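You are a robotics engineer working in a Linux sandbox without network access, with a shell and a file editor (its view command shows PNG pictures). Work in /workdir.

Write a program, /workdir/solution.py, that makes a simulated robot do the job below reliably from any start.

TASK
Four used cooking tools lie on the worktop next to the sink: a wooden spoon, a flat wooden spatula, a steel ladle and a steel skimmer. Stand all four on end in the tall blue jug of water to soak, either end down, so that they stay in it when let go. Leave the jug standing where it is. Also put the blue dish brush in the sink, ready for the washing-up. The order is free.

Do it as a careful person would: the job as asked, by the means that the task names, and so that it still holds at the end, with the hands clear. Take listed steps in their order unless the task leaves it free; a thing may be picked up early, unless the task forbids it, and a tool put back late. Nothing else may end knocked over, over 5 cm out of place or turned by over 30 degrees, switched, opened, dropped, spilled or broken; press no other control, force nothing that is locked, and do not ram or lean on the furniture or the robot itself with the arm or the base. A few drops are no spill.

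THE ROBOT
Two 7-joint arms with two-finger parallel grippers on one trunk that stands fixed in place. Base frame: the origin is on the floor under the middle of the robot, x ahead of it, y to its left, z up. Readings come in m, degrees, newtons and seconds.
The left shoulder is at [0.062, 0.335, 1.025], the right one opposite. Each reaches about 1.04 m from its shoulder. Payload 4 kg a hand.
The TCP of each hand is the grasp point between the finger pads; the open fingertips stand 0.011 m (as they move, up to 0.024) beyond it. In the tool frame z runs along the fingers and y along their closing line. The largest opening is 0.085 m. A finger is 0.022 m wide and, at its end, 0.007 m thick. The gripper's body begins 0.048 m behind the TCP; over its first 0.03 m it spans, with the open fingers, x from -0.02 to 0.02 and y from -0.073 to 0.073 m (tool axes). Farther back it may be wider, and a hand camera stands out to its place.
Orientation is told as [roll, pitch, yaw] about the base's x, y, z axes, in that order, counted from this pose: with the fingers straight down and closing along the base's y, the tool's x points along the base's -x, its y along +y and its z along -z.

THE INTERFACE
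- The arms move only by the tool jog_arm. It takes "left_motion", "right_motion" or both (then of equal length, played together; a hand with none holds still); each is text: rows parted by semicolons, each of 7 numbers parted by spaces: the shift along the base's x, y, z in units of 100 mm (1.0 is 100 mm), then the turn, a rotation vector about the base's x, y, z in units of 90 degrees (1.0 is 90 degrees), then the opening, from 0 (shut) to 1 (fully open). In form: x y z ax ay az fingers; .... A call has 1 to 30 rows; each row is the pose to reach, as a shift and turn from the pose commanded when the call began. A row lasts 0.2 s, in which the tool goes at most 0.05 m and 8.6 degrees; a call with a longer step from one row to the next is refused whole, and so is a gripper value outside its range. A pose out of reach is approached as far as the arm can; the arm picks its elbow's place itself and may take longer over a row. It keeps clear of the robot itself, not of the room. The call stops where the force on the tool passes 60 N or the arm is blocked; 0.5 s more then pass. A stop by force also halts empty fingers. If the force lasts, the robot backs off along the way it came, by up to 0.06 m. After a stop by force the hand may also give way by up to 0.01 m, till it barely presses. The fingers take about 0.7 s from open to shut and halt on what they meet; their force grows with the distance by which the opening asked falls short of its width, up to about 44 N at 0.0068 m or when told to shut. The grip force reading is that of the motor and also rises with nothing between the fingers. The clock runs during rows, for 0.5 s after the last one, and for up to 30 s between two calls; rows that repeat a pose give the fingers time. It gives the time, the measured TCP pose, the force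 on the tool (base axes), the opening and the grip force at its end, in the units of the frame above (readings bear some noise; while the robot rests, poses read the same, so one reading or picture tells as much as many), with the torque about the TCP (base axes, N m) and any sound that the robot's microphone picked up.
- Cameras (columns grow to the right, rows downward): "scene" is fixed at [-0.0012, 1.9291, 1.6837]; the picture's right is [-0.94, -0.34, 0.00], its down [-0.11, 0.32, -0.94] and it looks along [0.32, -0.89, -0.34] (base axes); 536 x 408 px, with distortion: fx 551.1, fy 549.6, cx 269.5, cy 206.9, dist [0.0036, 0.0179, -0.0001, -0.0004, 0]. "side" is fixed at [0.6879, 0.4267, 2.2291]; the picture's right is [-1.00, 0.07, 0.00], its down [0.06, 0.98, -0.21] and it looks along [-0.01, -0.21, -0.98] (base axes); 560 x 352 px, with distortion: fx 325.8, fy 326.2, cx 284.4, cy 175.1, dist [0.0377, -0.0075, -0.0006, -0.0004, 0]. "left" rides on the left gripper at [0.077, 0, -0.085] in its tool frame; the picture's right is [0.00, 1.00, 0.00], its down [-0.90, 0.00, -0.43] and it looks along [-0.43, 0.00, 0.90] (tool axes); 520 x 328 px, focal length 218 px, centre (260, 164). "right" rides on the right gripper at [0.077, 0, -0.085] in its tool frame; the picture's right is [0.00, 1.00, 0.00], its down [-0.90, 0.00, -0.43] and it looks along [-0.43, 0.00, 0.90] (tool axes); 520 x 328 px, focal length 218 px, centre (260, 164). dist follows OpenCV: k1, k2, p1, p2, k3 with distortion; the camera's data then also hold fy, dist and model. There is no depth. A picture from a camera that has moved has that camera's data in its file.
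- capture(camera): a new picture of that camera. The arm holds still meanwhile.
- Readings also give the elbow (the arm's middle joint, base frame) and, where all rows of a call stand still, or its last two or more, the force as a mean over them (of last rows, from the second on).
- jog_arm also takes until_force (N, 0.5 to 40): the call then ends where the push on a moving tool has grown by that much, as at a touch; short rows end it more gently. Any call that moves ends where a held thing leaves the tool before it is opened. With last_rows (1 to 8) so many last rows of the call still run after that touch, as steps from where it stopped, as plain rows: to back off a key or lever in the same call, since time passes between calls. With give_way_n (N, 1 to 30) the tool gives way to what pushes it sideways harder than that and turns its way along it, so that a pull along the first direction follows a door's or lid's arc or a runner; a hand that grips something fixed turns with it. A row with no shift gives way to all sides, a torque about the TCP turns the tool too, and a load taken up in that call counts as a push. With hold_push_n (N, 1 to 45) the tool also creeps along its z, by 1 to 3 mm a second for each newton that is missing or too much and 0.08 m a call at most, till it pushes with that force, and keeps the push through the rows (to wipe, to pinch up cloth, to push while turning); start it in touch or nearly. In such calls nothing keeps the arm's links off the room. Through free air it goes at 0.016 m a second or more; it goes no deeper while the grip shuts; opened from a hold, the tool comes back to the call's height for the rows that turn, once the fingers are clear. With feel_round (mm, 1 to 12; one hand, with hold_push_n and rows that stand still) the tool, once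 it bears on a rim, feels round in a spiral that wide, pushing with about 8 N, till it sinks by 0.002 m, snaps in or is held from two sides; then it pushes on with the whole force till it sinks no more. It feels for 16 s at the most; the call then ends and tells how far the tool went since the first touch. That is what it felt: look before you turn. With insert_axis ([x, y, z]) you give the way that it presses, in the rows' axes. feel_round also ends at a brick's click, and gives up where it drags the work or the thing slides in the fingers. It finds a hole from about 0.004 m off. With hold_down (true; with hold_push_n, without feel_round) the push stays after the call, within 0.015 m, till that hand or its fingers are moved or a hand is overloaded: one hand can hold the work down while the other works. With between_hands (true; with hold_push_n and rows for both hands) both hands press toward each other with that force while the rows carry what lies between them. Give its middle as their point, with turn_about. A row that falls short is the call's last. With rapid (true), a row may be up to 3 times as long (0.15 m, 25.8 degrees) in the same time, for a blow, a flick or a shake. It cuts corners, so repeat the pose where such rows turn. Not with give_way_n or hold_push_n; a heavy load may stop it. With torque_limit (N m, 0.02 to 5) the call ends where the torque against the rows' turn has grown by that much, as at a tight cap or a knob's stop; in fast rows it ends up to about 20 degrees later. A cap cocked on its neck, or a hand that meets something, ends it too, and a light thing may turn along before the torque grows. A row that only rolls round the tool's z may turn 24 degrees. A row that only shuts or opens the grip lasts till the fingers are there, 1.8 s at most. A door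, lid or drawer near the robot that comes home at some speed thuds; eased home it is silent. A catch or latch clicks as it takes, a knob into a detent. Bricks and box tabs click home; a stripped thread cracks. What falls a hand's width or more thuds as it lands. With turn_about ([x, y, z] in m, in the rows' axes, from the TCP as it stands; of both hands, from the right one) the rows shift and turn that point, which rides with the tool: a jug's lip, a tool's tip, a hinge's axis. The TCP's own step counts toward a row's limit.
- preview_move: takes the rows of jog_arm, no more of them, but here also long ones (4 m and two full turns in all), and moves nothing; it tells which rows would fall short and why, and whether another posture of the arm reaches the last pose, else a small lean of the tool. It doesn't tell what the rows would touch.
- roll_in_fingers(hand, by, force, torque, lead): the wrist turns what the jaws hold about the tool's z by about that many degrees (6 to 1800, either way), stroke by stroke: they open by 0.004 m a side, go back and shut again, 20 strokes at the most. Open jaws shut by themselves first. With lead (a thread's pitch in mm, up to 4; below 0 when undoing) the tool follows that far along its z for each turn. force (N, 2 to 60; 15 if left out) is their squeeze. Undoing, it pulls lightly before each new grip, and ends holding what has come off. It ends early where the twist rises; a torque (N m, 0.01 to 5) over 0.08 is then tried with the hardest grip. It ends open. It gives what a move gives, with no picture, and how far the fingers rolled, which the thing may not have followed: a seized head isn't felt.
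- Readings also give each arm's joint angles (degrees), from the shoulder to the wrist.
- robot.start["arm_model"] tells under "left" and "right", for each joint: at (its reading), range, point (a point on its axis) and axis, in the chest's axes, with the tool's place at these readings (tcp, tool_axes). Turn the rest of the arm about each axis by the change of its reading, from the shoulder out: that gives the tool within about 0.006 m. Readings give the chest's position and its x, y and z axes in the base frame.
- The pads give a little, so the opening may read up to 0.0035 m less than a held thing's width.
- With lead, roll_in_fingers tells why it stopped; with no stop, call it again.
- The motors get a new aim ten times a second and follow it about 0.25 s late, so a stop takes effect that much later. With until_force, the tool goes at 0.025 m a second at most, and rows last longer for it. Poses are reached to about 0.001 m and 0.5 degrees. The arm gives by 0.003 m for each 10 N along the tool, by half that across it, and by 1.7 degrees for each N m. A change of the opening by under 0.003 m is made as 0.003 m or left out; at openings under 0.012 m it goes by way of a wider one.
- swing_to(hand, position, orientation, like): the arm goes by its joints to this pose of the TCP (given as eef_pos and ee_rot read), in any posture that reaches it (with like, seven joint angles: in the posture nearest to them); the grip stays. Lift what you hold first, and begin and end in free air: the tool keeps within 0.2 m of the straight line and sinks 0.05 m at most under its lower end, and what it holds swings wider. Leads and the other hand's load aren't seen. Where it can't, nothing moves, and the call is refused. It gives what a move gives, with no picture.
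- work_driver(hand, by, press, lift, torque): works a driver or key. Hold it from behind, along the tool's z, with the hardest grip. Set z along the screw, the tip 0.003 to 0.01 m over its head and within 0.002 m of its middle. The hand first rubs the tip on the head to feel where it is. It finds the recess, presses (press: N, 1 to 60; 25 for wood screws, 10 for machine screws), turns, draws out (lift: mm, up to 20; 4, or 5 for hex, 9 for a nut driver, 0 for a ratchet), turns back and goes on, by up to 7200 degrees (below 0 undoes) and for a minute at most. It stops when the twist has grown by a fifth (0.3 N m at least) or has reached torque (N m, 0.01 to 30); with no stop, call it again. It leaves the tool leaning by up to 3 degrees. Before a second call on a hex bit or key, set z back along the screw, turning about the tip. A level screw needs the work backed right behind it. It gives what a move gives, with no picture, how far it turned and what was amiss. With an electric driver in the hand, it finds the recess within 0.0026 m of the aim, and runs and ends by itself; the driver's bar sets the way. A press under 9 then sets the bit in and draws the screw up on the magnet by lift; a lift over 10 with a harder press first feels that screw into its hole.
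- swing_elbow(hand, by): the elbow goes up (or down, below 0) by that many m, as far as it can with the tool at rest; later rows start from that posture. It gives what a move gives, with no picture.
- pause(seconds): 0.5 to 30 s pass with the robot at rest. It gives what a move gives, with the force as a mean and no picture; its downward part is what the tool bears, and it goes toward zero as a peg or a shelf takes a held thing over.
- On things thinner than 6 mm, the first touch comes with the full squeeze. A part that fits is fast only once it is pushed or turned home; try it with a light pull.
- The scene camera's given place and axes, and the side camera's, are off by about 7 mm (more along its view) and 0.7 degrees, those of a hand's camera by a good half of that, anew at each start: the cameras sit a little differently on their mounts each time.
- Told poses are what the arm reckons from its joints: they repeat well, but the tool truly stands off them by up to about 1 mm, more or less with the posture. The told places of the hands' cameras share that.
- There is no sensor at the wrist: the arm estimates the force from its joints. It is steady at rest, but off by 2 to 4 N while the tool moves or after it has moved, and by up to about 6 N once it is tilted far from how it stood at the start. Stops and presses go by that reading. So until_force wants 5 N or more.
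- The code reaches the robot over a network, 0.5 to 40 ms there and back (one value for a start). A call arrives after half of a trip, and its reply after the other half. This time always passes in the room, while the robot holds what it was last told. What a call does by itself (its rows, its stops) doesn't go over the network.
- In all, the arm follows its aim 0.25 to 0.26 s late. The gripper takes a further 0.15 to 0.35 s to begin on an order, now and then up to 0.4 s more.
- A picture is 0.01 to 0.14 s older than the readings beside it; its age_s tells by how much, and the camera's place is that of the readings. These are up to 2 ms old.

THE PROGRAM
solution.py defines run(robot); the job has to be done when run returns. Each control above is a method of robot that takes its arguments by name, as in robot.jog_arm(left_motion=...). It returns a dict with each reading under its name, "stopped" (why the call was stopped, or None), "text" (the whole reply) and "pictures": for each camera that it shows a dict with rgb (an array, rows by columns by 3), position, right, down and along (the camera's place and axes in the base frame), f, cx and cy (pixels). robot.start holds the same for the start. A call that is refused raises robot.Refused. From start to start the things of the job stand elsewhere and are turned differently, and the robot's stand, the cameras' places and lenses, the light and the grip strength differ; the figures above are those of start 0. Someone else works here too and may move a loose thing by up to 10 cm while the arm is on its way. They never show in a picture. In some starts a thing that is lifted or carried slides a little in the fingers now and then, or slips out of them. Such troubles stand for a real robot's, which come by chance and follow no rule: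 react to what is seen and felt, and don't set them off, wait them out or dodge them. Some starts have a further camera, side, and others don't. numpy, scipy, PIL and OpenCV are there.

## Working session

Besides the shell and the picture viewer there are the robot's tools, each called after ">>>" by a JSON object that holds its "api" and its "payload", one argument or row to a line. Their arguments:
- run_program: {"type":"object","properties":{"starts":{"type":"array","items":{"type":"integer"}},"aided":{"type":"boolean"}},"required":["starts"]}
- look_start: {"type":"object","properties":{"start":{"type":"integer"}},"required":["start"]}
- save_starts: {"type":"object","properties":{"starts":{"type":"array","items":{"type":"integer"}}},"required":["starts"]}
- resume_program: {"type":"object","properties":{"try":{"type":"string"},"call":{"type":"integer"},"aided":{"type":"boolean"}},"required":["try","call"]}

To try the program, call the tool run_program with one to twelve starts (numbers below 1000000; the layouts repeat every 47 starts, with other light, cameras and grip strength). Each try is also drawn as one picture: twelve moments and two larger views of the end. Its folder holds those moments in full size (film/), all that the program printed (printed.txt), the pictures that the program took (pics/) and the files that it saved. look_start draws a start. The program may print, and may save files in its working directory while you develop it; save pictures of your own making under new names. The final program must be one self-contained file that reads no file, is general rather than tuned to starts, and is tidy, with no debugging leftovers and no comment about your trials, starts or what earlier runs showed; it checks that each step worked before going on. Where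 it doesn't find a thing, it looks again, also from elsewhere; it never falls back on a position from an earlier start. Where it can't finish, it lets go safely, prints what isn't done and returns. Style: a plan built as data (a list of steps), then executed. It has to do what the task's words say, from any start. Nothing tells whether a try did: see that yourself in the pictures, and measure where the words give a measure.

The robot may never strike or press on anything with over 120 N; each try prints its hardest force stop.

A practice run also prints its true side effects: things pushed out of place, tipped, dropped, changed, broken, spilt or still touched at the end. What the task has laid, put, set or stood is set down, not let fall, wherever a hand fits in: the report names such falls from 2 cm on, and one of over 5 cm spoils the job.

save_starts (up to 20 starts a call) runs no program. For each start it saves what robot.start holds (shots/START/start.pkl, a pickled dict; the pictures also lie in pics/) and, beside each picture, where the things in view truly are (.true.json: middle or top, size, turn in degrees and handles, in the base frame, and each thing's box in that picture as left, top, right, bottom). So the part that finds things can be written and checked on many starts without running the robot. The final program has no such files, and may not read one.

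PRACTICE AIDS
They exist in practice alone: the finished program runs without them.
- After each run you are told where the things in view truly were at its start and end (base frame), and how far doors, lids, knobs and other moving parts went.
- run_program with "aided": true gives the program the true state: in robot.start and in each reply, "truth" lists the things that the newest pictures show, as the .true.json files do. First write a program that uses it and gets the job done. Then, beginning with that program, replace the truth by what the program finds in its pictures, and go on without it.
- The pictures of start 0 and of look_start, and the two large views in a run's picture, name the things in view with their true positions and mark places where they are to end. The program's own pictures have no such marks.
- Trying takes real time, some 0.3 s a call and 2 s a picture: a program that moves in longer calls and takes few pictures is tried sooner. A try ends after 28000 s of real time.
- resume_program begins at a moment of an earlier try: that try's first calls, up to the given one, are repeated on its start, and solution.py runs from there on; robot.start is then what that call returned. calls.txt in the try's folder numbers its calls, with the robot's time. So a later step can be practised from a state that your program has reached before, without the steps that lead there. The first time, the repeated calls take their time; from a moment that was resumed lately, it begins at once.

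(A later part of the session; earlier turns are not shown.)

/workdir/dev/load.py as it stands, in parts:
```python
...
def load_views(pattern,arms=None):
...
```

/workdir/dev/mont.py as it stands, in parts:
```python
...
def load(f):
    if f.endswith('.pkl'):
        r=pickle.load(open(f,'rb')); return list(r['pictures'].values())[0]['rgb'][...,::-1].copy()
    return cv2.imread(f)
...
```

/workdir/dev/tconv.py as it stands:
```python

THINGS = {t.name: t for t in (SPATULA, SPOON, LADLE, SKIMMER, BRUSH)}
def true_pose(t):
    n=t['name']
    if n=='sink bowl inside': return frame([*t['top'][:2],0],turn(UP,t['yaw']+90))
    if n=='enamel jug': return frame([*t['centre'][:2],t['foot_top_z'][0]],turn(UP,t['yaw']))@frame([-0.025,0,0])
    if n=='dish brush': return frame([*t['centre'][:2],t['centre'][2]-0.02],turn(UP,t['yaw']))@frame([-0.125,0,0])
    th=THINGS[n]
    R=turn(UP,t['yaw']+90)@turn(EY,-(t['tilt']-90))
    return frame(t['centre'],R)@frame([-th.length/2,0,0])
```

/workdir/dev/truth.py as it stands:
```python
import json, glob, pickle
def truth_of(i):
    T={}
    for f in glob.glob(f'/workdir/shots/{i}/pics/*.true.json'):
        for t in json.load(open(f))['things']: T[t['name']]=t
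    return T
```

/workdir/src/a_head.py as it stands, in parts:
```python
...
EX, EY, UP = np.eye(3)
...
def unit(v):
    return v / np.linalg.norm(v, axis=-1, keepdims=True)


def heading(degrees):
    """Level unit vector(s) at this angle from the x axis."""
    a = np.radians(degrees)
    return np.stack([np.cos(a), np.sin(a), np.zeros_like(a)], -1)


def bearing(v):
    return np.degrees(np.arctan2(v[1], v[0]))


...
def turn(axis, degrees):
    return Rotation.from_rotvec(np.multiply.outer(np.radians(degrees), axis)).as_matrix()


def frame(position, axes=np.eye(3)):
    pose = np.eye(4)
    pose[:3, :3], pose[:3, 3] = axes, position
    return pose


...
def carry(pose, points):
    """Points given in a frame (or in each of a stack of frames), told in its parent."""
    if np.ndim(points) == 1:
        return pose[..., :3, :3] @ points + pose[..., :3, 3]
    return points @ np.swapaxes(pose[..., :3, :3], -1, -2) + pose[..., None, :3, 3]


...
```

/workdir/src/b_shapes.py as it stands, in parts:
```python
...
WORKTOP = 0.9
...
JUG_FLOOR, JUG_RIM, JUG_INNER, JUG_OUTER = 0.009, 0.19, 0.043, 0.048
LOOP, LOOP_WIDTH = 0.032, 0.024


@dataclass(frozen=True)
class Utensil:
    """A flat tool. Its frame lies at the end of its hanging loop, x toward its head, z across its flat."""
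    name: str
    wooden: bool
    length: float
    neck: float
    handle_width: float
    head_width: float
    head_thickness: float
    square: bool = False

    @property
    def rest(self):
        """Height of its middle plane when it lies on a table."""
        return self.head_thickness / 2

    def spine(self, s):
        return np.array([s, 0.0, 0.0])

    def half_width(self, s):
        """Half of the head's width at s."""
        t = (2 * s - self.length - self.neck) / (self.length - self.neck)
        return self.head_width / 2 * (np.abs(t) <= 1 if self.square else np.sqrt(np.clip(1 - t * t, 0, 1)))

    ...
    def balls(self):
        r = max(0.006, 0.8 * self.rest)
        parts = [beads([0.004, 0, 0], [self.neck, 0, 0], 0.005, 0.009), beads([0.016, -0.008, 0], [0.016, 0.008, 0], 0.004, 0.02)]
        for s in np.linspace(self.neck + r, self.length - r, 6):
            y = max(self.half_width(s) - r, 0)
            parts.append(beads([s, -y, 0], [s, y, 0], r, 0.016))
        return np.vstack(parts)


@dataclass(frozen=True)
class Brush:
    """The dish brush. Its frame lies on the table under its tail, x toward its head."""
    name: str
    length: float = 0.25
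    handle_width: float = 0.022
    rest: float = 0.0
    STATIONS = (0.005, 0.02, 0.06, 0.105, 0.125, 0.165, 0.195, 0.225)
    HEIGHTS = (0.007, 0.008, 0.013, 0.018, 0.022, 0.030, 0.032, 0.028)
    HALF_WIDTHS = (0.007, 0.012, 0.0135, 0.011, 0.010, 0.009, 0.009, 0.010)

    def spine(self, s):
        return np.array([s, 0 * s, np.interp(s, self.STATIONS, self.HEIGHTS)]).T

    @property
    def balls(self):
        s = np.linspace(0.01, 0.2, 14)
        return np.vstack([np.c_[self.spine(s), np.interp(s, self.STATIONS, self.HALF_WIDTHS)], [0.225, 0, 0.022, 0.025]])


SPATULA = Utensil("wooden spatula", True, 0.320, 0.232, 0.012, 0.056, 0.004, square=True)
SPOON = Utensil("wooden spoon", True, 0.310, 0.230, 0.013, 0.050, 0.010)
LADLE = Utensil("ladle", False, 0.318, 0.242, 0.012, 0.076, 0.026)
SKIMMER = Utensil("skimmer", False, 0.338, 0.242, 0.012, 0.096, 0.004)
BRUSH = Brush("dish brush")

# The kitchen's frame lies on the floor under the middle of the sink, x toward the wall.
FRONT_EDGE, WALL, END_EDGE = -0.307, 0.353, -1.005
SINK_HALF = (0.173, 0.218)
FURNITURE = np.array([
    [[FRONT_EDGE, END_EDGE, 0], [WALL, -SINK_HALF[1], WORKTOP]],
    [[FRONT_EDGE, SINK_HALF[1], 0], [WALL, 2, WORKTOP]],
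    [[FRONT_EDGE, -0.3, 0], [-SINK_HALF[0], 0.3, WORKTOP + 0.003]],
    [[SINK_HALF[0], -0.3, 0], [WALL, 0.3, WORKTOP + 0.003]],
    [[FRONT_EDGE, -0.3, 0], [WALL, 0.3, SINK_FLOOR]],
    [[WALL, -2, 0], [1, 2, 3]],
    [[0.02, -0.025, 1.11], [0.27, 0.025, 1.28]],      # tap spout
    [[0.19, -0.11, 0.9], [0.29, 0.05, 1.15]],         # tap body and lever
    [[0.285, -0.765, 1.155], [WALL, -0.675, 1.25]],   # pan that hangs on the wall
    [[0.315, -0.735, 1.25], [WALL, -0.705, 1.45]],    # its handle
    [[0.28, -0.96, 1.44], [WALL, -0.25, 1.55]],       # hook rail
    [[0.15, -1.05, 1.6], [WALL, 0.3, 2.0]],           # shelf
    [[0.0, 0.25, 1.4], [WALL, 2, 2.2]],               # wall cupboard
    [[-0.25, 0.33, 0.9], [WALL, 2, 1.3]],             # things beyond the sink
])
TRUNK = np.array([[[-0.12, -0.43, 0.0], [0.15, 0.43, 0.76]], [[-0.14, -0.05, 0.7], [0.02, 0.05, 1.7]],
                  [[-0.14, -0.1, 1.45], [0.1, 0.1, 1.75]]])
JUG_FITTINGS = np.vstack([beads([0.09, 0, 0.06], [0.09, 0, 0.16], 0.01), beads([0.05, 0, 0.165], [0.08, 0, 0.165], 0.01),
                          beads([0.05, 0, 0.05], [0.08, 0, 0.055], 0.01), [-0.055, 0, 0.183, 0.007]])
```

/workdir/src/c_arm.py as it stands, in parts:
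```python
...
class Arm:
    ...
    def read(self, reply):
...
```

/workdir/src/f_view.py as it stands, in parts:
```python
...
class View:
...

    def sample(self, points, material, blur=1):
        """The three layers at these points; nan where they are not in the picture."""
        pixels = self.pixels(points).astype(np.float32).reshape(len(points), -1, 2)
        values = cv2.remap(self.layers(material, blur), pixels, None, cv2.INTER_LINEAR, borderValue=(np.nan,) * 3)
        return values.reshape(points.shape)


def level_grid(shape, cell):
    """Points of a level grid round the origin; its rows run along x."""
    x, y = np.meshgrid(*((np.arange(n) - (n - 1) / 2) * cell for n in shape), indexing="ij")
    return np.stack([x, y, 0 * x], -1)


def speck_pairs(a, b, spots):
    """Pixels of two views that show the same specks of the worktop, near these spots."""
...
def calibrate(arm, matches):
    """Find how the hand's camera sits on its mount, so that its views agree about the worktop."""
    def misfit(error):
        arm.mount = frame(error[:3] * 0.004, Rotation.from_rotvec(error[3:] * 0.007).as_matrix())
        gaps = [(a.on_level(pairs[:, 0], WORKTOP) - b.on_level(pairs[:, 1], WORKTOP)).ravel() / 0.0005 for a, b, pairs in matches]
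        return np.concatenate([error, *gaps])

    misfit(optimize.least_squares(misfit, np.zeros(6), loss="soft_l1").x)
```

View /tmp/m.png

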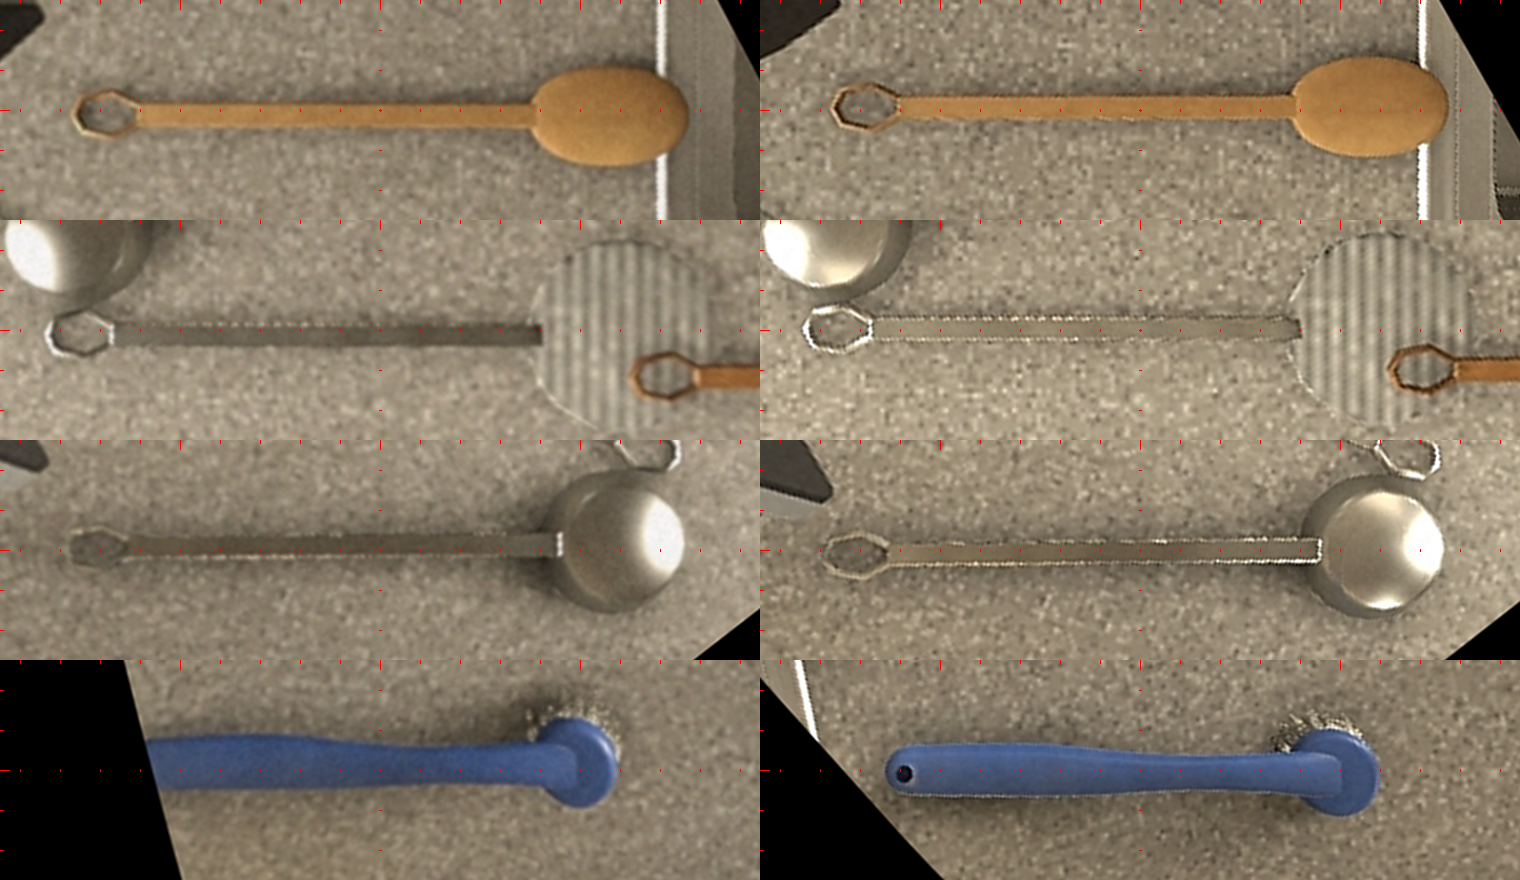

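View /tmp/m2.png

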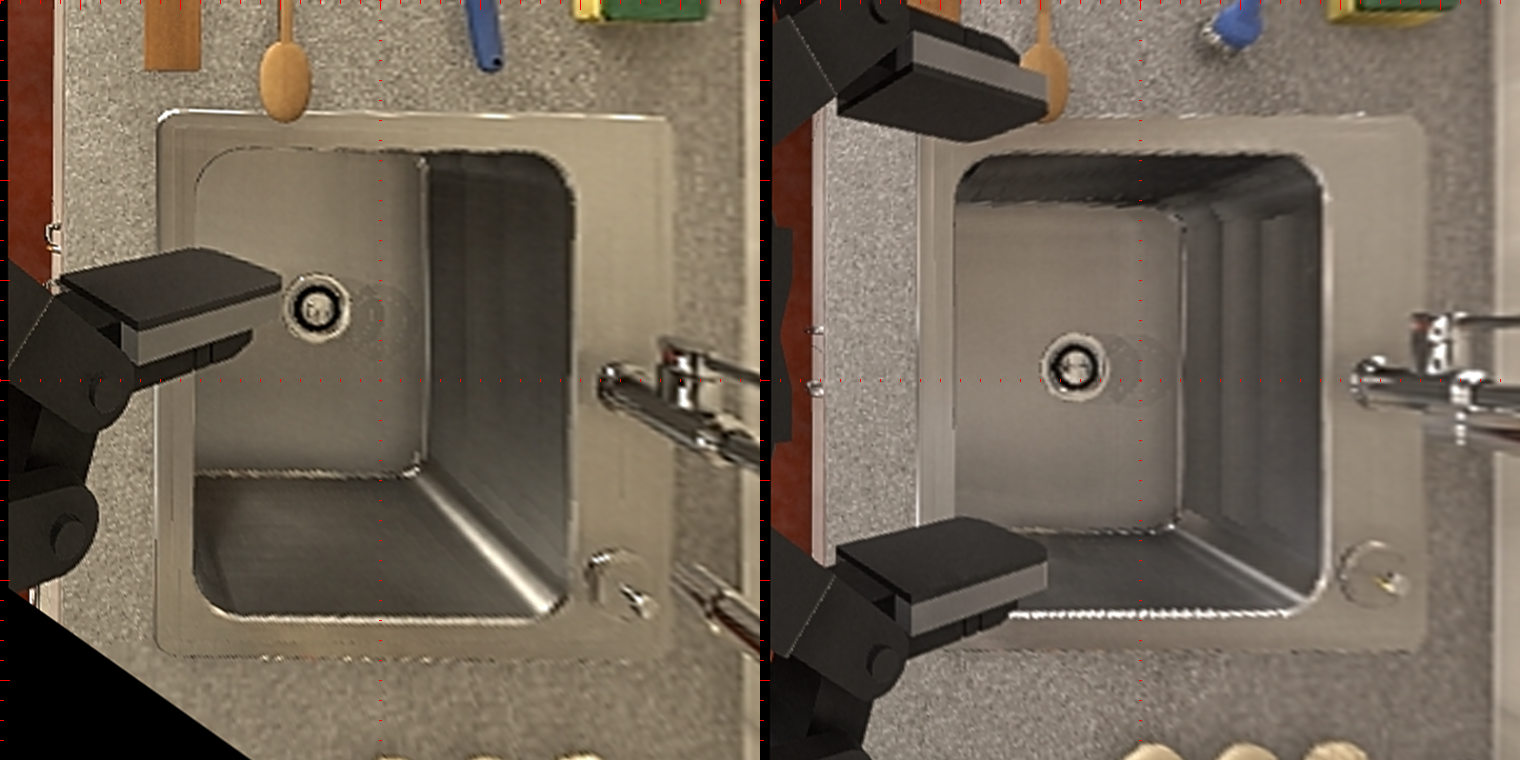

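```bash
cd /workdir; python3 - <<'E'
s=open('/workdir/src/f_view.py').read()
old=s[s.index("    def sample(self, points"):s.index("def level_grid")]
new='''    def sample(self, points, material, blur=1):
        return look_up(self.layers(material, blur), self.pixels(points))


def look_up(layers, pixels):
    """The layers at these pixels; nan outside the picture."""
    places = pixels.astype(np.float32).reshape(len(pixels), -1, 2)
    return cv2.remap(layers, places, None, cv2.INTER_LINEAR, borderValue=(np.nan,) * 3).reshape(*pixels.shape[:-1], 3)


'''
s=s.replace(old,new).replace('loss="soft_l1"','loss="cauchy"')
open('/workdir/src/f_view.py','w').write(s)
E
cat > src/g_fit.py <<'E'


# ---------------------------------------------------------------- fitting outlines to pictures

CHANCE = 0.2    # the edge strength that bare worktop shows


def edge_strength(inner, outer):
    """From 0 to 1: how much the mean layers inside and outside of a piece of outline look like a thing's edge."""
    step = np.hypot(inner[..., 0] - outer[..., 0], 0.6 * (inner[..., 1] - outer[..., 1]))
    return inner[..., 2] * step / (step + 0.1)


def edges(view, thing, poses, blur):
    """The edge strength of each piece of a thing's outline, for a stack of its poses; nan where it is out of sight."""
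    outline = thing.outline(carry(np.linalg.inv(poses[0]), view.pose[:3, 3]))
    pixels = view.pixels(carry(poses, outline.reshape(-1, 3))).reshape(len(poses), *outline.shape[:2], 2)
    along = pixels[:, :, -1:] - pixels[:, :, :1]
    outward = along[..., ::-1] * [-blur, blur] / (np.linalg.norm(along, axis=-1, keepdims=True) + 1e-6)
    layers = view.layers(thing.material, blur)
    return edge_strength(*(look_up(layers, pixels + side * outward).mean(2) for side in (-1, 1)))


def support(views, thing, poses, blur=1):
    """How well the views bear out each of the poses: 0 by chance, up to about 0.6."""
    return sum(np.nan_to_num(edges(view, thing, poses, blur) - CHANCE).mean(1) for view in views) / len(views)


def nudges(pose, pivot, steps):
    """The pose, shifted along and turned about its own axes through a pivot; one for each row of steps."""
    moves = np.tile(np.eye(4), (len(steps), 1, 1))
    moves[:, :3, :3] = Rotation.from_rotvec(steps[:, 3:], degrees=True).as_matrix()
    moves[:, :3, 3] = steps[:, :3] + pivot - moves[:, :3, :3] @ pivot
    return pose @ moves


def fit(views, thing, poses_at, spread, blurs=(2, 2, 1, 1, 1, 1), count=400):
    """The best supported pose among poses_at(rows of numbers), searched in ever smaller spreads, and its support."""
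    random = np.random.default_rng(0)
    best = np.zeros((1, len(spread)))
    for k, blur in enumerate(blurs):
        trials = np.vstack([best, best[random.integers(len(best), size=count)] + random.normal(size=(count, len(spread))) * spread / 2 ** k])
        values = support(views, thing, poses_at(trials), blur)
        best = trials[np.argsort(-values)[:10]]
    return poses_at(best[:1])[0], values.max()


def fit_level(views, thing, pose, shift, degrees, **options):
    """Fit a thing that may shift and turn on the level."""
    pivot = thing.outline(UP).mean((0, 1))
    return fit(views, thing, lambda steps: nudges(pose, pivot, steps), np.array([shift, shift, 0, 0, 0, degrees]), **options)


def sweep(views, thing, area, shape, cell, yaws, blur=1, free=None):
    """Likely poses of a level thing anywhere on a grid round the frame area, the best first."""
    outline = thing.outline(UP)
    middles, runs = outline.mean(1), outline[:, -1] - outline[:, 0]
    grid = carry(area, level_grid(shape, cell) + middles[:, 2].mean() * UP)
    flats = [view.sample(grid, thing.material, blur) for view in views]
    margin = int(np.linalg.norm(middles, axis=1).max() / cell) + 2
    maps = []
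    for direction in np.arange(0.0, 360.0, 15.0):
        kernels = np.zeros((2, 11, 11), np.float32)
        for kernel, side in zip(kernels, (90, -90)):
            for x, y, _ in np.linspace(-4, 4, 17)[:, None] * heading(direction) + heading(direction + side):
                kernel += np.outer(*(np.maximum(0, 1 - np.abs(np.arange(-5, 6) - v)) for v in (x, y))) / 17
        strength = sum(np.nan_to_num(edge_strength(*(cv2.filter2D(flat, -1, kernel) for kernel in kernels)) - CHANCE) for flat in flats)
        maps.append(np.pad(strength if free is None else strength * free(grid), margin))
    found = []
    for yaw in yaws:
        offsets = np.rint(middles @ turn(UP, yaw).T / cell).astype(int) + margin
        kinds = np.rint((bearing(runs.T) + yaw) / 15).astype(int) % 24
        total = sum(maps[k][i:i + shape[0], j:j + shape[1]] for k, (i, j, _) in zip(kinds, offsets))
        place = level_grid(shape, cell)[np.unravel_index(total.argmax(), shape)]
        found.append((total.max(), area @ frame(place, turn(UP, yaw))))
    poses = []
    for _, pose in sorted(found, key=lambda item: -item[0]):
        if all(np.abs(carry(pose, middles) - carry(other, middles)).max() > 15 * cell for other in poses):
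            poses.append(pose)
    return poses
E
python3 - <<'E'
s=open('/workdir/src/a_head.py').read()
s+='''

def pieces(points, length):
    """A line through the points, cut into pieces of about this length, with four points on each."""
    run = np.append(0, np.cumsum(np.linalg.norm(np.diff(points, axis=0), axis=1)))
    n = 4 * max(1, round(run[-1] / length))
    return np.stack([np.interp((np.arange(n) + 0.5) / n * run[-1], run, v) for v in np.transpose(points)], -1).reshape(-1, 4, 3)


def arc(centre, radii, first, last):
    return centre + heading(np.linspace(first, last, 40)) * np.append(radii, 0)
'''
open('/workdir/src/a_head.py','w').write(s)
s=open('/workdir/src/b_shapes.py').read()
s=s.replace("    wooden: bool\n","    material: str\n")
s=s.replace('''    square: bool = False

''','''    square: bool = False
    ribbed: bool = False

''')
s=s.replace('''        return np.vstack(parts)

''','''        return np.vstack(parts)

    def outline(self, eye):
        """Pieces of its outline, which run counterclockwise as seen from the eye."""
        w, h = self.handle_width / 2, self.head_width / 2
        centre, radii = np.array([(self.neck + self.length) / 2, 0, 0]), np.array([(self.length - self.neck) / 2, h])
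        lines = [[[LOOP, -w, 0], [self.neck, -w, 0]], [[self.neck, w, 0], [LOOP, w, 0]], arc(LOOP / 2 * EX, [LOOP / 2, LOOP_WIDTH / 2], 40, 320)]
        if self.square:
            corners = np.array([[self.neck, -w, 0], [self.neck, -h, 0], [self.length, -h, 0], [self.length, h, 0], [self.neck, h, 0], [self.neck, w, 0]])
            lines += list(zip(corners, corners[1:]))
        else:
            lines.append(arc(centre, radii, -166, 166))
        outline = np.vstack([pieces(line, 0.02) for line in lines])
        return outline if eye[2] > 0 else outline[:, ::-1]

''',1)
s=s.replace('''    rest: float = 0.0
''','''    rest: float = 0.0
    material: str = "blue"
''')
s=s.replace('''[0.225, 0, 0.022, 0.025]])
''','''[0.225, 0, 0.022, 0.025]])

    def outline(self, eye):
        s = np.linspace(0.012, 0.2, 30)
        across = np.outer(np.interp(s, self.STATIONS, self.HALF_WIDTHS), EY)
        lines = [self.spine(s) - across, arc([0.224, 0, 0.027], [0.02, 0.02], -140, 140), (self.spine(s) + across)[::-1],
                 arc(self.spine(0.011), [0.011, 0.011], 90, 270)]
        return np.vstack([pieces(line, 0.02) for line in lines])


class Jug:
    """Its frame lies on the table under its axis, x toward its handle."""
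    material = "blue"
    HANDLE = np.array([[0.05, 0, 0.165], [0.08, 0, 0.165], [0.09, 0, 0.155], [0.09, 0, 0.065], [0.08, 0, 0.055], [0.05, 0, 0.05]])

    def outline(self, eye):
        toward = bearing(eye)
        half = np.degrees(np.arccos(JUG_OUTER / max(np.hypot(*eye[:2]), 0.05)))
        foot = arc(0 * UP, [JUG_OUTER] * 2, toward - half, toward + half)
        rim = arc(JUG_RIM * UP, [JUG_OUTER] * 2, toward + half, toward + 360 - half)
        return np.vstack([pieces(line, 0.02) for line in (foot, [foot[-1], rim[0]], rim, [rim[-1], foot[0]])])


class Kitchen:
    """Its frame lies on the floor under the middle of the sink, x toward the wall."""
    material = "grey"

    def outline(self, eye):
        lines = [[(FRONT_EDGE, 0.5), (FRONT_EDGE, END_EDGE)], [(FRONT_EDGE, END_EDGE), (WALL, END_EDGE)], [(WALL, END_EDGE), (WALL, 0.5)]]
        for x, y in ((0.186, 0.228), (-0.186, -0.228)):
            lines += [[(x, -0.8 * y), (x, 0.8 * y)], [(0.8 * x, y), (-0.8 * x, y)]]
        return np.vstack([pieces(np.c_[line, [WORKTOP] * 2], 0.07) for line in lines])
''')
s=s.replace('"wooden spatula", True','"wooden spatula", "wood"').replace('"wooden spoon", True','"wooden spoon", "wood"').replace('"ladle", False','"ladle", "grey"').replace('"skimmer", False','"skimmer", "grey"')
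s=s.replace('BRUSH = Brush("dish brush")\n\n# The kitchen\'s frame lies on the floor under the middle of the sink, x toward the wall.\n','BRUSH, JUG, KITCHEN = Brush("dish brush"), Jug(), Kitchen()\n\n')
s=s.replace("FRONT_EDGE, WALL, END_EDGE = -0.307, 0.353, -1.005","FRONT_EDGE, WALL, END_EDGE = -0.31, 0.353, -1.005")
open('/workdir/src/b_shapes.py','w').write(s)
E
cat >> dev/load.py <<'E'
STARTS=(0,1,3,4,5,7,9,11,13,17,22,24)
def calibrated(pattern):
    vs=load_views(pattern); T=vs[0].truth; K=true_pose(T['sink bowl inside'])
    spots=carry(K,np.array([[x,y,WORKTOP] for x in np.arange(-0.25,0.3,0.05) for y in np.arange(-0.95,-0.3,0.05)]))
    for a in {v.arm for v in vs if v.arm}:
        own=[v for v in vs if v.arm is a and v.tag.split('_')[0] in ('far','near','look','hover')][:9]; calibrate(a,[(a,b,speck_pairs(a,b,spots)) for a,b in itertools.combinations(own,2)])
    return vs,T,K
def perr(P,Q,pt=np.zeros(3)):
    d=np.linalg.inv(Q)@P; return np.r_[(carry(d,pt)-pt)[:2]*1000,bearing(d[:3,0])]
def draw(v,thing,P,im=None,col=(255,0,0),sc=1):
    if im is None: im=cv2.resize(v.rgb,None,fx=sc,fy=sc,interpolation=cv2.INTER_CUBIC)
    for u,w in v.pixels(carry(P,thing.outline(carry(np.linalg.inv(P),v.pose[:3,3])).reshape(-1,3))):
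        cv2.circle(im,(int(round((u+.5)*sc-.5)),int(round((w+.5)*sc-.5))),0 if sc<2 else 1,col,-1)
    return im
E
cat > /tmp/t.py <<'E'
exec(open('/workdir/dev/load.py').read())
np.set_printoptions(precision=1)
for st in STARTS:
    vs,T,K=calibrated(f'runs/010_start{st}/cap_*'); near=[v for v in vs if v.tag=='near']; s=''
    for th in (SPATULA,SPOON,LADLE,SKIMMER,BRUSH):
        Q=true_pose(T[th.name]); P,val=fit_level(near,th,Q@frame([0.003,0.003,0]),0.005,1.5)
        s+=' %s %s %.2f |'%(th.name[-5:],perr(P,Q,0.2*EX),val)
    Q=true_pose(T['enamel jug']); P,val=fit_level([v for v in vs if v.arm is near[0].arm],JUG,Q,0.005,0); s+=' jug %s %.2f'%(perr(P,Q),val)
    P,val=fit_level(vs[:5],KITCHEN,K,0.005,0.5); s+=' K %s %.2f'%(perr(P,K),val)
    print(st,s)
E
time python3 /tmp/t.py
```

```text
0  atula [1.6 2.6 0.3] 0.33 | spoon [0.4 2.8 0.2] 0.26 | ladle [-7.7 -4.1 -0.8] 0.19 | immer [-1.1  4.   0.3] 0.18 | brush [-2.4 -4.   0. ] 0.35 | jug [ 3.7 -2.1  0. ] 0.09 K [ 2.2  4.3 -0.6] 0.09
1  atula [-0.2 -0.6  0.3] 0.26 | spoon [-1.6  0.   0.2] 0.23 | ladle [-9.8 -0.2  0.4] 0.16 | immer [-0.5 -1.1 -0.2] 0.16 | brush [-1.4 -0.9 -0.4] 0.30 | jug [ 2.5 -8.3 -0. ] 0.09 K [-2.8  6.1 -0.1] 0.10
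3  atula [1.4 1.2 0.2] 0.30 | spoon [0.7 0.9 0.2] 0.29 | ladle [-6.3  0.7 -0.4] 0.20 | immer [-3.5  2.6  0.7] 0.15 | brush [-1.1 -2.  -0.7] 0.39 | jug [-5.8  0.6 -0. ] 0.13 K [-4.6  5.1 -0.1] 0.10
4  atula [ 1.3 -2.   0.3] 0.32 | spoon [-0.4 -1.9  0.1] 0.27 | ladle [-0.7 12.8 -0.3] 0.15 | immer [ 0.7 -1.   1. ] 0.18 | brush [ 0.  -4.2 -0.8] 0.33 | jug [-0.   9.8 -0. ] 0.13 K [-0.9  4.1 -0.1] 0.12
5  atula [1.3 0.7 0.2] 0.30 | spoon [0.8 0.5 0.2] 0.28 | ladle [ 3.2 11.5 -0.7] 0.16 | immer [-2.2  1.8  0.7] 0.17 | brush [-1.7 -1.1  0.3] 0.31 | jug [-3.8 -7.2  0. ] 0.08 K [-4.5  2.8  0. ] 0.07
7  atula [ 1.5 -0.9  0.2] 0.32 | spoon [-0.1 -0.1 -0.1] 0.28 | ladle [-7.7 -1.6 -0.9] 0.19 | immer [ 0.4 -1.3 -0.1] 0.19 | brush [-1.5 -3.2 -1.1] 0.28 | jug [0.2 7.9 0. ] 0.09 K [-2.3  5.7 -0.1] 0.09
9  atula [0.1 0.6 0.1] 0.28 | spoon [-1.7  1.4  0.1] 0.23 | ladle [-7.7 -1.   0.6] 0.16 | immer [-0.2  0.9 -0.3] 0.12 | brush [-1.5 -2.5  0. ] 0.34 | jug [-8.   0.2  0. ] 0.05 K [-3.9  3.5 -0.2] 0.13
11  atula [-0.   0.4  0.3] 0.26 | spoon [-1.2  0.5  0.3] 0.23 | ladle [ 1.8 -1.3 -0.1] 0.20 | immer [-0.8  0.9 -0.3] 0.20 | brush [-1.  -2.   0.2] 0.39 | jug [-9.8  3.6 -0. ] 0.05 K [-6.   3.5  0.1] 0.12
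13  atula [ 1.6 -1.7  0. ] 0.34 | spoon [ 0.6 -1.8  0. ] 0.30 | ladle [-8.   0.8 -1. ] 0.23 | immer [-0.  -0.9 -0.1] 0.21 | brush [-1.6  1.6  0.6] 0.37 | jug [4.7 6.1 0. ] 0.08 K [-1.4 -2.1 -0.2] 0.11
17  atula [0.3 1.  0.3] 0.28 | spoon [-0.1  1.3  0.1] 0.24 | ladle [-8.2 -1.1 -1. ] 0.18 | immer [-4.2  2.2  1. ] 0.13 | brush [-1.  -2.3 -0.4] 0.10 | jug [5.6 3.8 0. ] 0.10 K [-3.8  3.5 -0.1] 0.10
22  atula [ 0.5 -0.   0. ] 0.30 | spoon [-0.5  0.   0. ] 0.25 | ladle [-4.1 -2.1 -1.7] 0.17 | immer [0.3 0.8 0.2] 0.17 | brush [-1.5 -1.6 -0.1] 0.30 | jug [-5.1 -4.9  0. ] 0.12 K [ 0.6  4.  -0.4] 0.11
24  atula [-1.4  0.7  0.4] 0.31 | spoon [-2.3  1.3  0.2] 0.25 | ladle [-6.5  1.3 -0.5] 0.24 | immer [-3.2 -1.  -0.1] 0.14 | brush [-0.3 -0.8 -0.9] 0.38 | jug [1.1 5.6 0. ] 0.08 K [-3.5  4.5 -0.1] 0.13
real	0m27.611s
user	0m27.206s
sys	0m0.631s
```

```bash
cd /workdir; cat > /tmp/t.py <<'E'
exec(open('/workdir/dev/load.py').read())
def crop(v,th,P,sc,size=(460,460)):
    im=draw(v,th,P,sc=sc); c=(v.pixels(carry(P,th.outline(UP+EX).mean((0,1)) if th is JUG else np.array([0.27,0,0])))*sc).astype(int)
    im=np.pad(im,((400,400),(400,400),(0,0))); c=np.clip(c,-100,np.array(im.shape[1::-1])-700)+400
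    return im[c[1]-size[1]//2:c[1]+size[1]//2,c[0]-size[0]//2:c[0]+size[0]//2]
ims=[]
for st in (13,24):
    vs,T,K=calibrated(f'runs/010_start{st}/cap_*'); ims.append(crop(vs[1],JUG,true_pose(T['enamel jug']),5)); ims.append(crop(vs[2],LADLE,true_pose(T['ladle']),5))
vs,T,K=calibrated('runs/009_start2/cap_*')
for v in vs:
    if v.tag in ('jugview_ladle','check_spatula'): ims.append(crop(v,JUG,true_pose(T['enamel jug']),2.5))
    if v.tag in ('look_ladle','hover_ladle'): ims.append(crop(v,LADLE,true_pose(v.truth['ladle']),2.5))
grid(ims,4)
E
time python3 /tmp/t.py
```

```text
real	0m4.249s
user	0m3.942s
sys	0m0.392s
```

View /tmp/m.png

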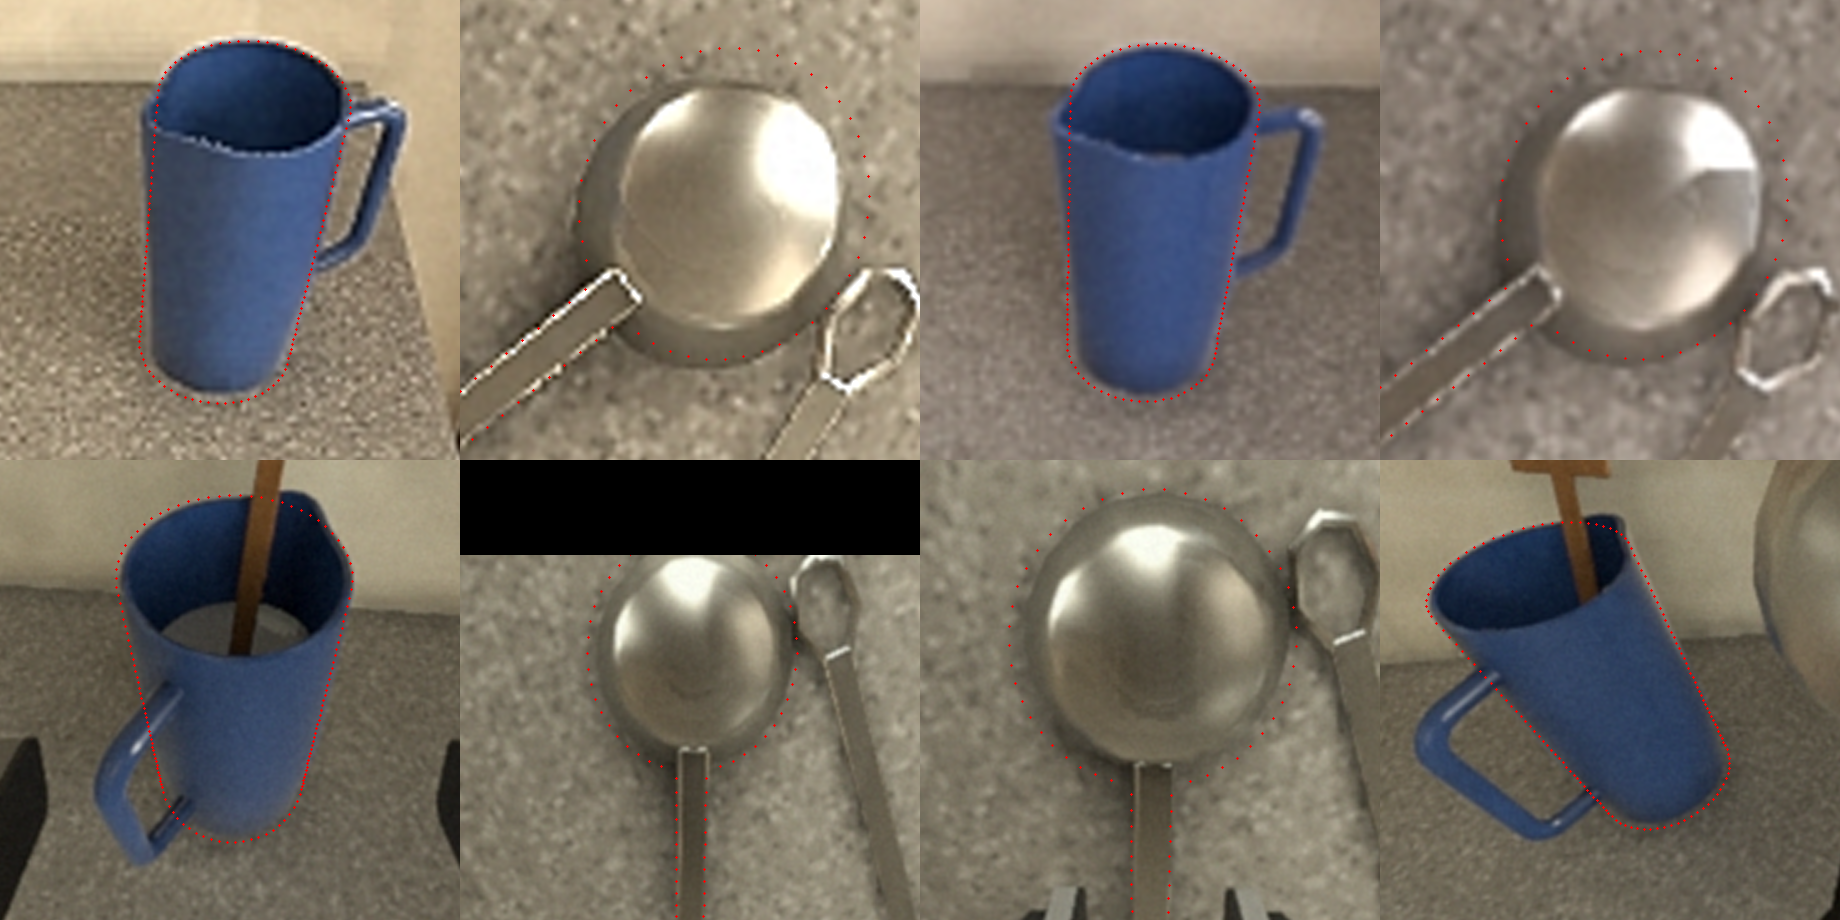

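```bash
cd /workdir; python3 - <<'E'
s=open('/workdir/src/b_shapes.py').read()
a=s.index("    def outline(self, eye):\n        \"\"\"Pieces"); b=s.index("@dataclass(frozen=True)\nclass Brush")
s=s[:a]+'''    def outline(self, eye, lying=True):
        """Pieces of its outline, which run counterclockwise as seen from the eye."""
        w, h, start, end = self.handle_width / 2, self.head_width / 2, self.neck, self.length
        lines = [[[LOOP, -w, 0], [start, -w, 0]], [[start, w, 0], [LOOP, w, 0]], arc(LOOP / 2 * EX, LOOP / 2, LOOP_WIDTH / 2, 40, 320)]
        if self.head == "blade":
            corners = [[start, -w, 0], [start, -h, 0], [end, -h, 0], [end, h, 0], [start, h, 0], [start, w, 0]]
            lines += zip(corners, corners[1:])
        if self.head == "ribbed":
            lines += [[[s, -0.01, 0], [s, 0.01, 0]] for s in np.arange(start + 0.02, end - 0.015, 0.005)]
        if eye[2] < 0:
            lines = [line[::-1] for line in lines]
        centre, radii = (start + end) / 2 * EX, np.array([(end - start) / 2, h, self.rest])
        if self.head != "blade":
            sight = (eye - centre) / radii
            across = unit(np.cross(sight, EX))
            ring = arc(0, 1, 1, -166, 166)[:, :2] @ [np.cross(across, unit(sight)), across]
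            lines.append(centre + radii * (sight / (sight @ sight) + ring * np.sqrt(1 - 1 / (sight @ sight))))
        if self.head == "mirror" and lying:
            horizon = (arc(0, 1, 1, -166, 166) - HORIZON_DIP * UP) * [1, np.sign(eye[2]), np.sign(eye[2])]
            lines.append(centre + radii * unit(unit(eye - centre) + unit(horizon)))
        return np.vstack([pieces(line, 0.02) for line in lines])


'''+s[b:]
s=s.replace("    square: bool = False\n    ribbed: bool = False\n","    head: str\n")
s=s.replace("if self.square else","if self.head == \"blade\" else")
s=s.replace("0.056, 0.004, square=True)",'0.056, 0.004, "blade")').replace("0.050, 0.010)",'0.050, 0.010, "oval")').replace("0.076, 0.026)",'0.074, 0.026, "mirror")').replace("0.096, 0.004)",'0.096, 0.004, "ribbed")')
s=s.replace("def outline(self, eye):","def outline(self, eye, lying=True):")
s=s.replace("[0.02, 0.02], -140","0.02, 0.02, -140").replace("[0.011, 0.011]","0.011, 0.011")
s=s.replace("arc(0 * UP, [JUG_OUTER] * 2,","arc(0.003 * UP, JUG_OUTER - 0.003, JUG_OUTER - 0.003,").replace("[JUG_OUTER] * 2","JUG_OUTER, JUG_OUTER")
s=s.replace("LOOP, LOOP_WIDTH = 0.032, 0.024\n","LOOP, LOOP_WIDTH = 0.032, 0.024\nHORIZON_DIP = 0.15    # slope down to the edge of the worktop that a steel bowl mirrors\n")
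s=s.replace('"wood", 0.310, 0.230, 0.013','"wood", 0.310, 0.230, 0.012')
open('/workdir/src/b_shapes.py','w').write(s)
s=open('/workdir/src/a_head.py').read()
s=s[:s.index("def arc(")]+'''def arc(centre, x_radius, y_radius, first, last):
    return centre + heading(np.linspace(first, last, 40)) * [x_radius, y_radius, 0]
'''
open('/workdir/src/a_head.py','w').write(s)
s=open('/workdir/src/g_fit.py').read()
s=s.replace("view.pose[:3, 3]))\n    pixels","view.pose[:3, 3]), abs(poses[0, 2, 2]) > 0.95)\n    pixels")
open('/workdir/src/g_fit.py','w').write(s)
E
sed -i 's/thing.outline(carry(np.linalg.inv(P),v.pose\[:3,3\]))/thing.outline(carry(np.linalg.inv(P),v.pose[:3,3]),abs(P[2,2])>0.95)/' dev/load.py
cat > /tmp/t2.py <<'E'
exec(open('/workdir/dev/load.py').read())
np.set_printoptions(precision=1)
D=[calibrated(f'runs/010_start{st}/cap_*') for st in STARTS]
for dip in (0,0.15,0.3,0.45):
    HORIZON_DIP=dip; R=[]
    for vs,T,K in D:
        near=[v for v in vs if v.tag=='near']; Q=true_pose(T['ladle']); P,val=fit_level(near,LADLE,Q@frame([0.003,0.003,0]),0.005,1.5); R.append([*perr(P,Q,0.22*EX),100*val])
    print(dip,np.mean(R,0),np.std(R,0),np.abs(R).max(0))
R=[]
for vs,T,K in D:
    near=[v for v in vs if v.tag=='near']; Q=true_pose(T['skimmer']); P,val=fit_level(near,SKIMMER,Q@frame([0.003,0.003,0]),0.005,1.5); R.append([*perr(P,Q,0.22*EX),100*val])
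    Q=true_pose(T['enamel jug']); Q[:3,:3]=K[:3,:3]; P,val=fit_level([v for v in vs if v.arm is near[0].arm],JUG,Q,0.005,0); print('jug',perr(P,Q),val)
print(np.mean(R,0),np.std(R,0),np.abs(R).max(0))
E
time python3 /tmp/t2.py; python3 /tmp/t.py
```

```text
0 [-5.2 -0.3 -0.5 18.4] [4.8 1.5 0.8 2.5] [ 9.3  3.4  1.5 23.3]
0.15 [-3.1 -0.6 -0.6 18.9] [4.6 1.4 0.4 2.6] [ 9.3  4.   1.1 24. ]
0.3 [ 0.2 -0.5 -0.5 19. ] [2.5 1.4 0.3 2.3] [ 7.7  3.5  1.  22.9]
0.45 [-3.2  0.5 -0.3 18.2] [4.3 3.8 0.5 2.5] [10.1 12.6  1.2 22.6]
jug [-2.1 -0.1  0. ] 0.12286434
jug [ 2.7 -1.4  0. ] 0.116906166
jug [-0.2 -0.9  0. ] 0.18420944
jug [4.  0.4 0. ] 0.19595286
jug [ 1.  -2.2 -0. ] 0.11290035
jug [ 1.2 -1.5 -0. ] 0.12699746
jug [-1.1 -0.9  0. ] 0.0782454
jug [ 2.  -3.3  0. ] 0.077783376
jug [ 2. -2.  0.] 0.13029446
jug [ 0.7 -0.5  0. ] 0.15249257
jug [-0.8 -2.7  0. ] 0.15595092
jug [ 0.7 -0.6  0. ] 0.12183758
[-2.   1.2  0.4 19.4] [2.3 1.4 0.4 2.2] [ 5.   4.   1.1 22.4]
real	0m25.037s
user	0m22.637s
sys	0m2.426s
```

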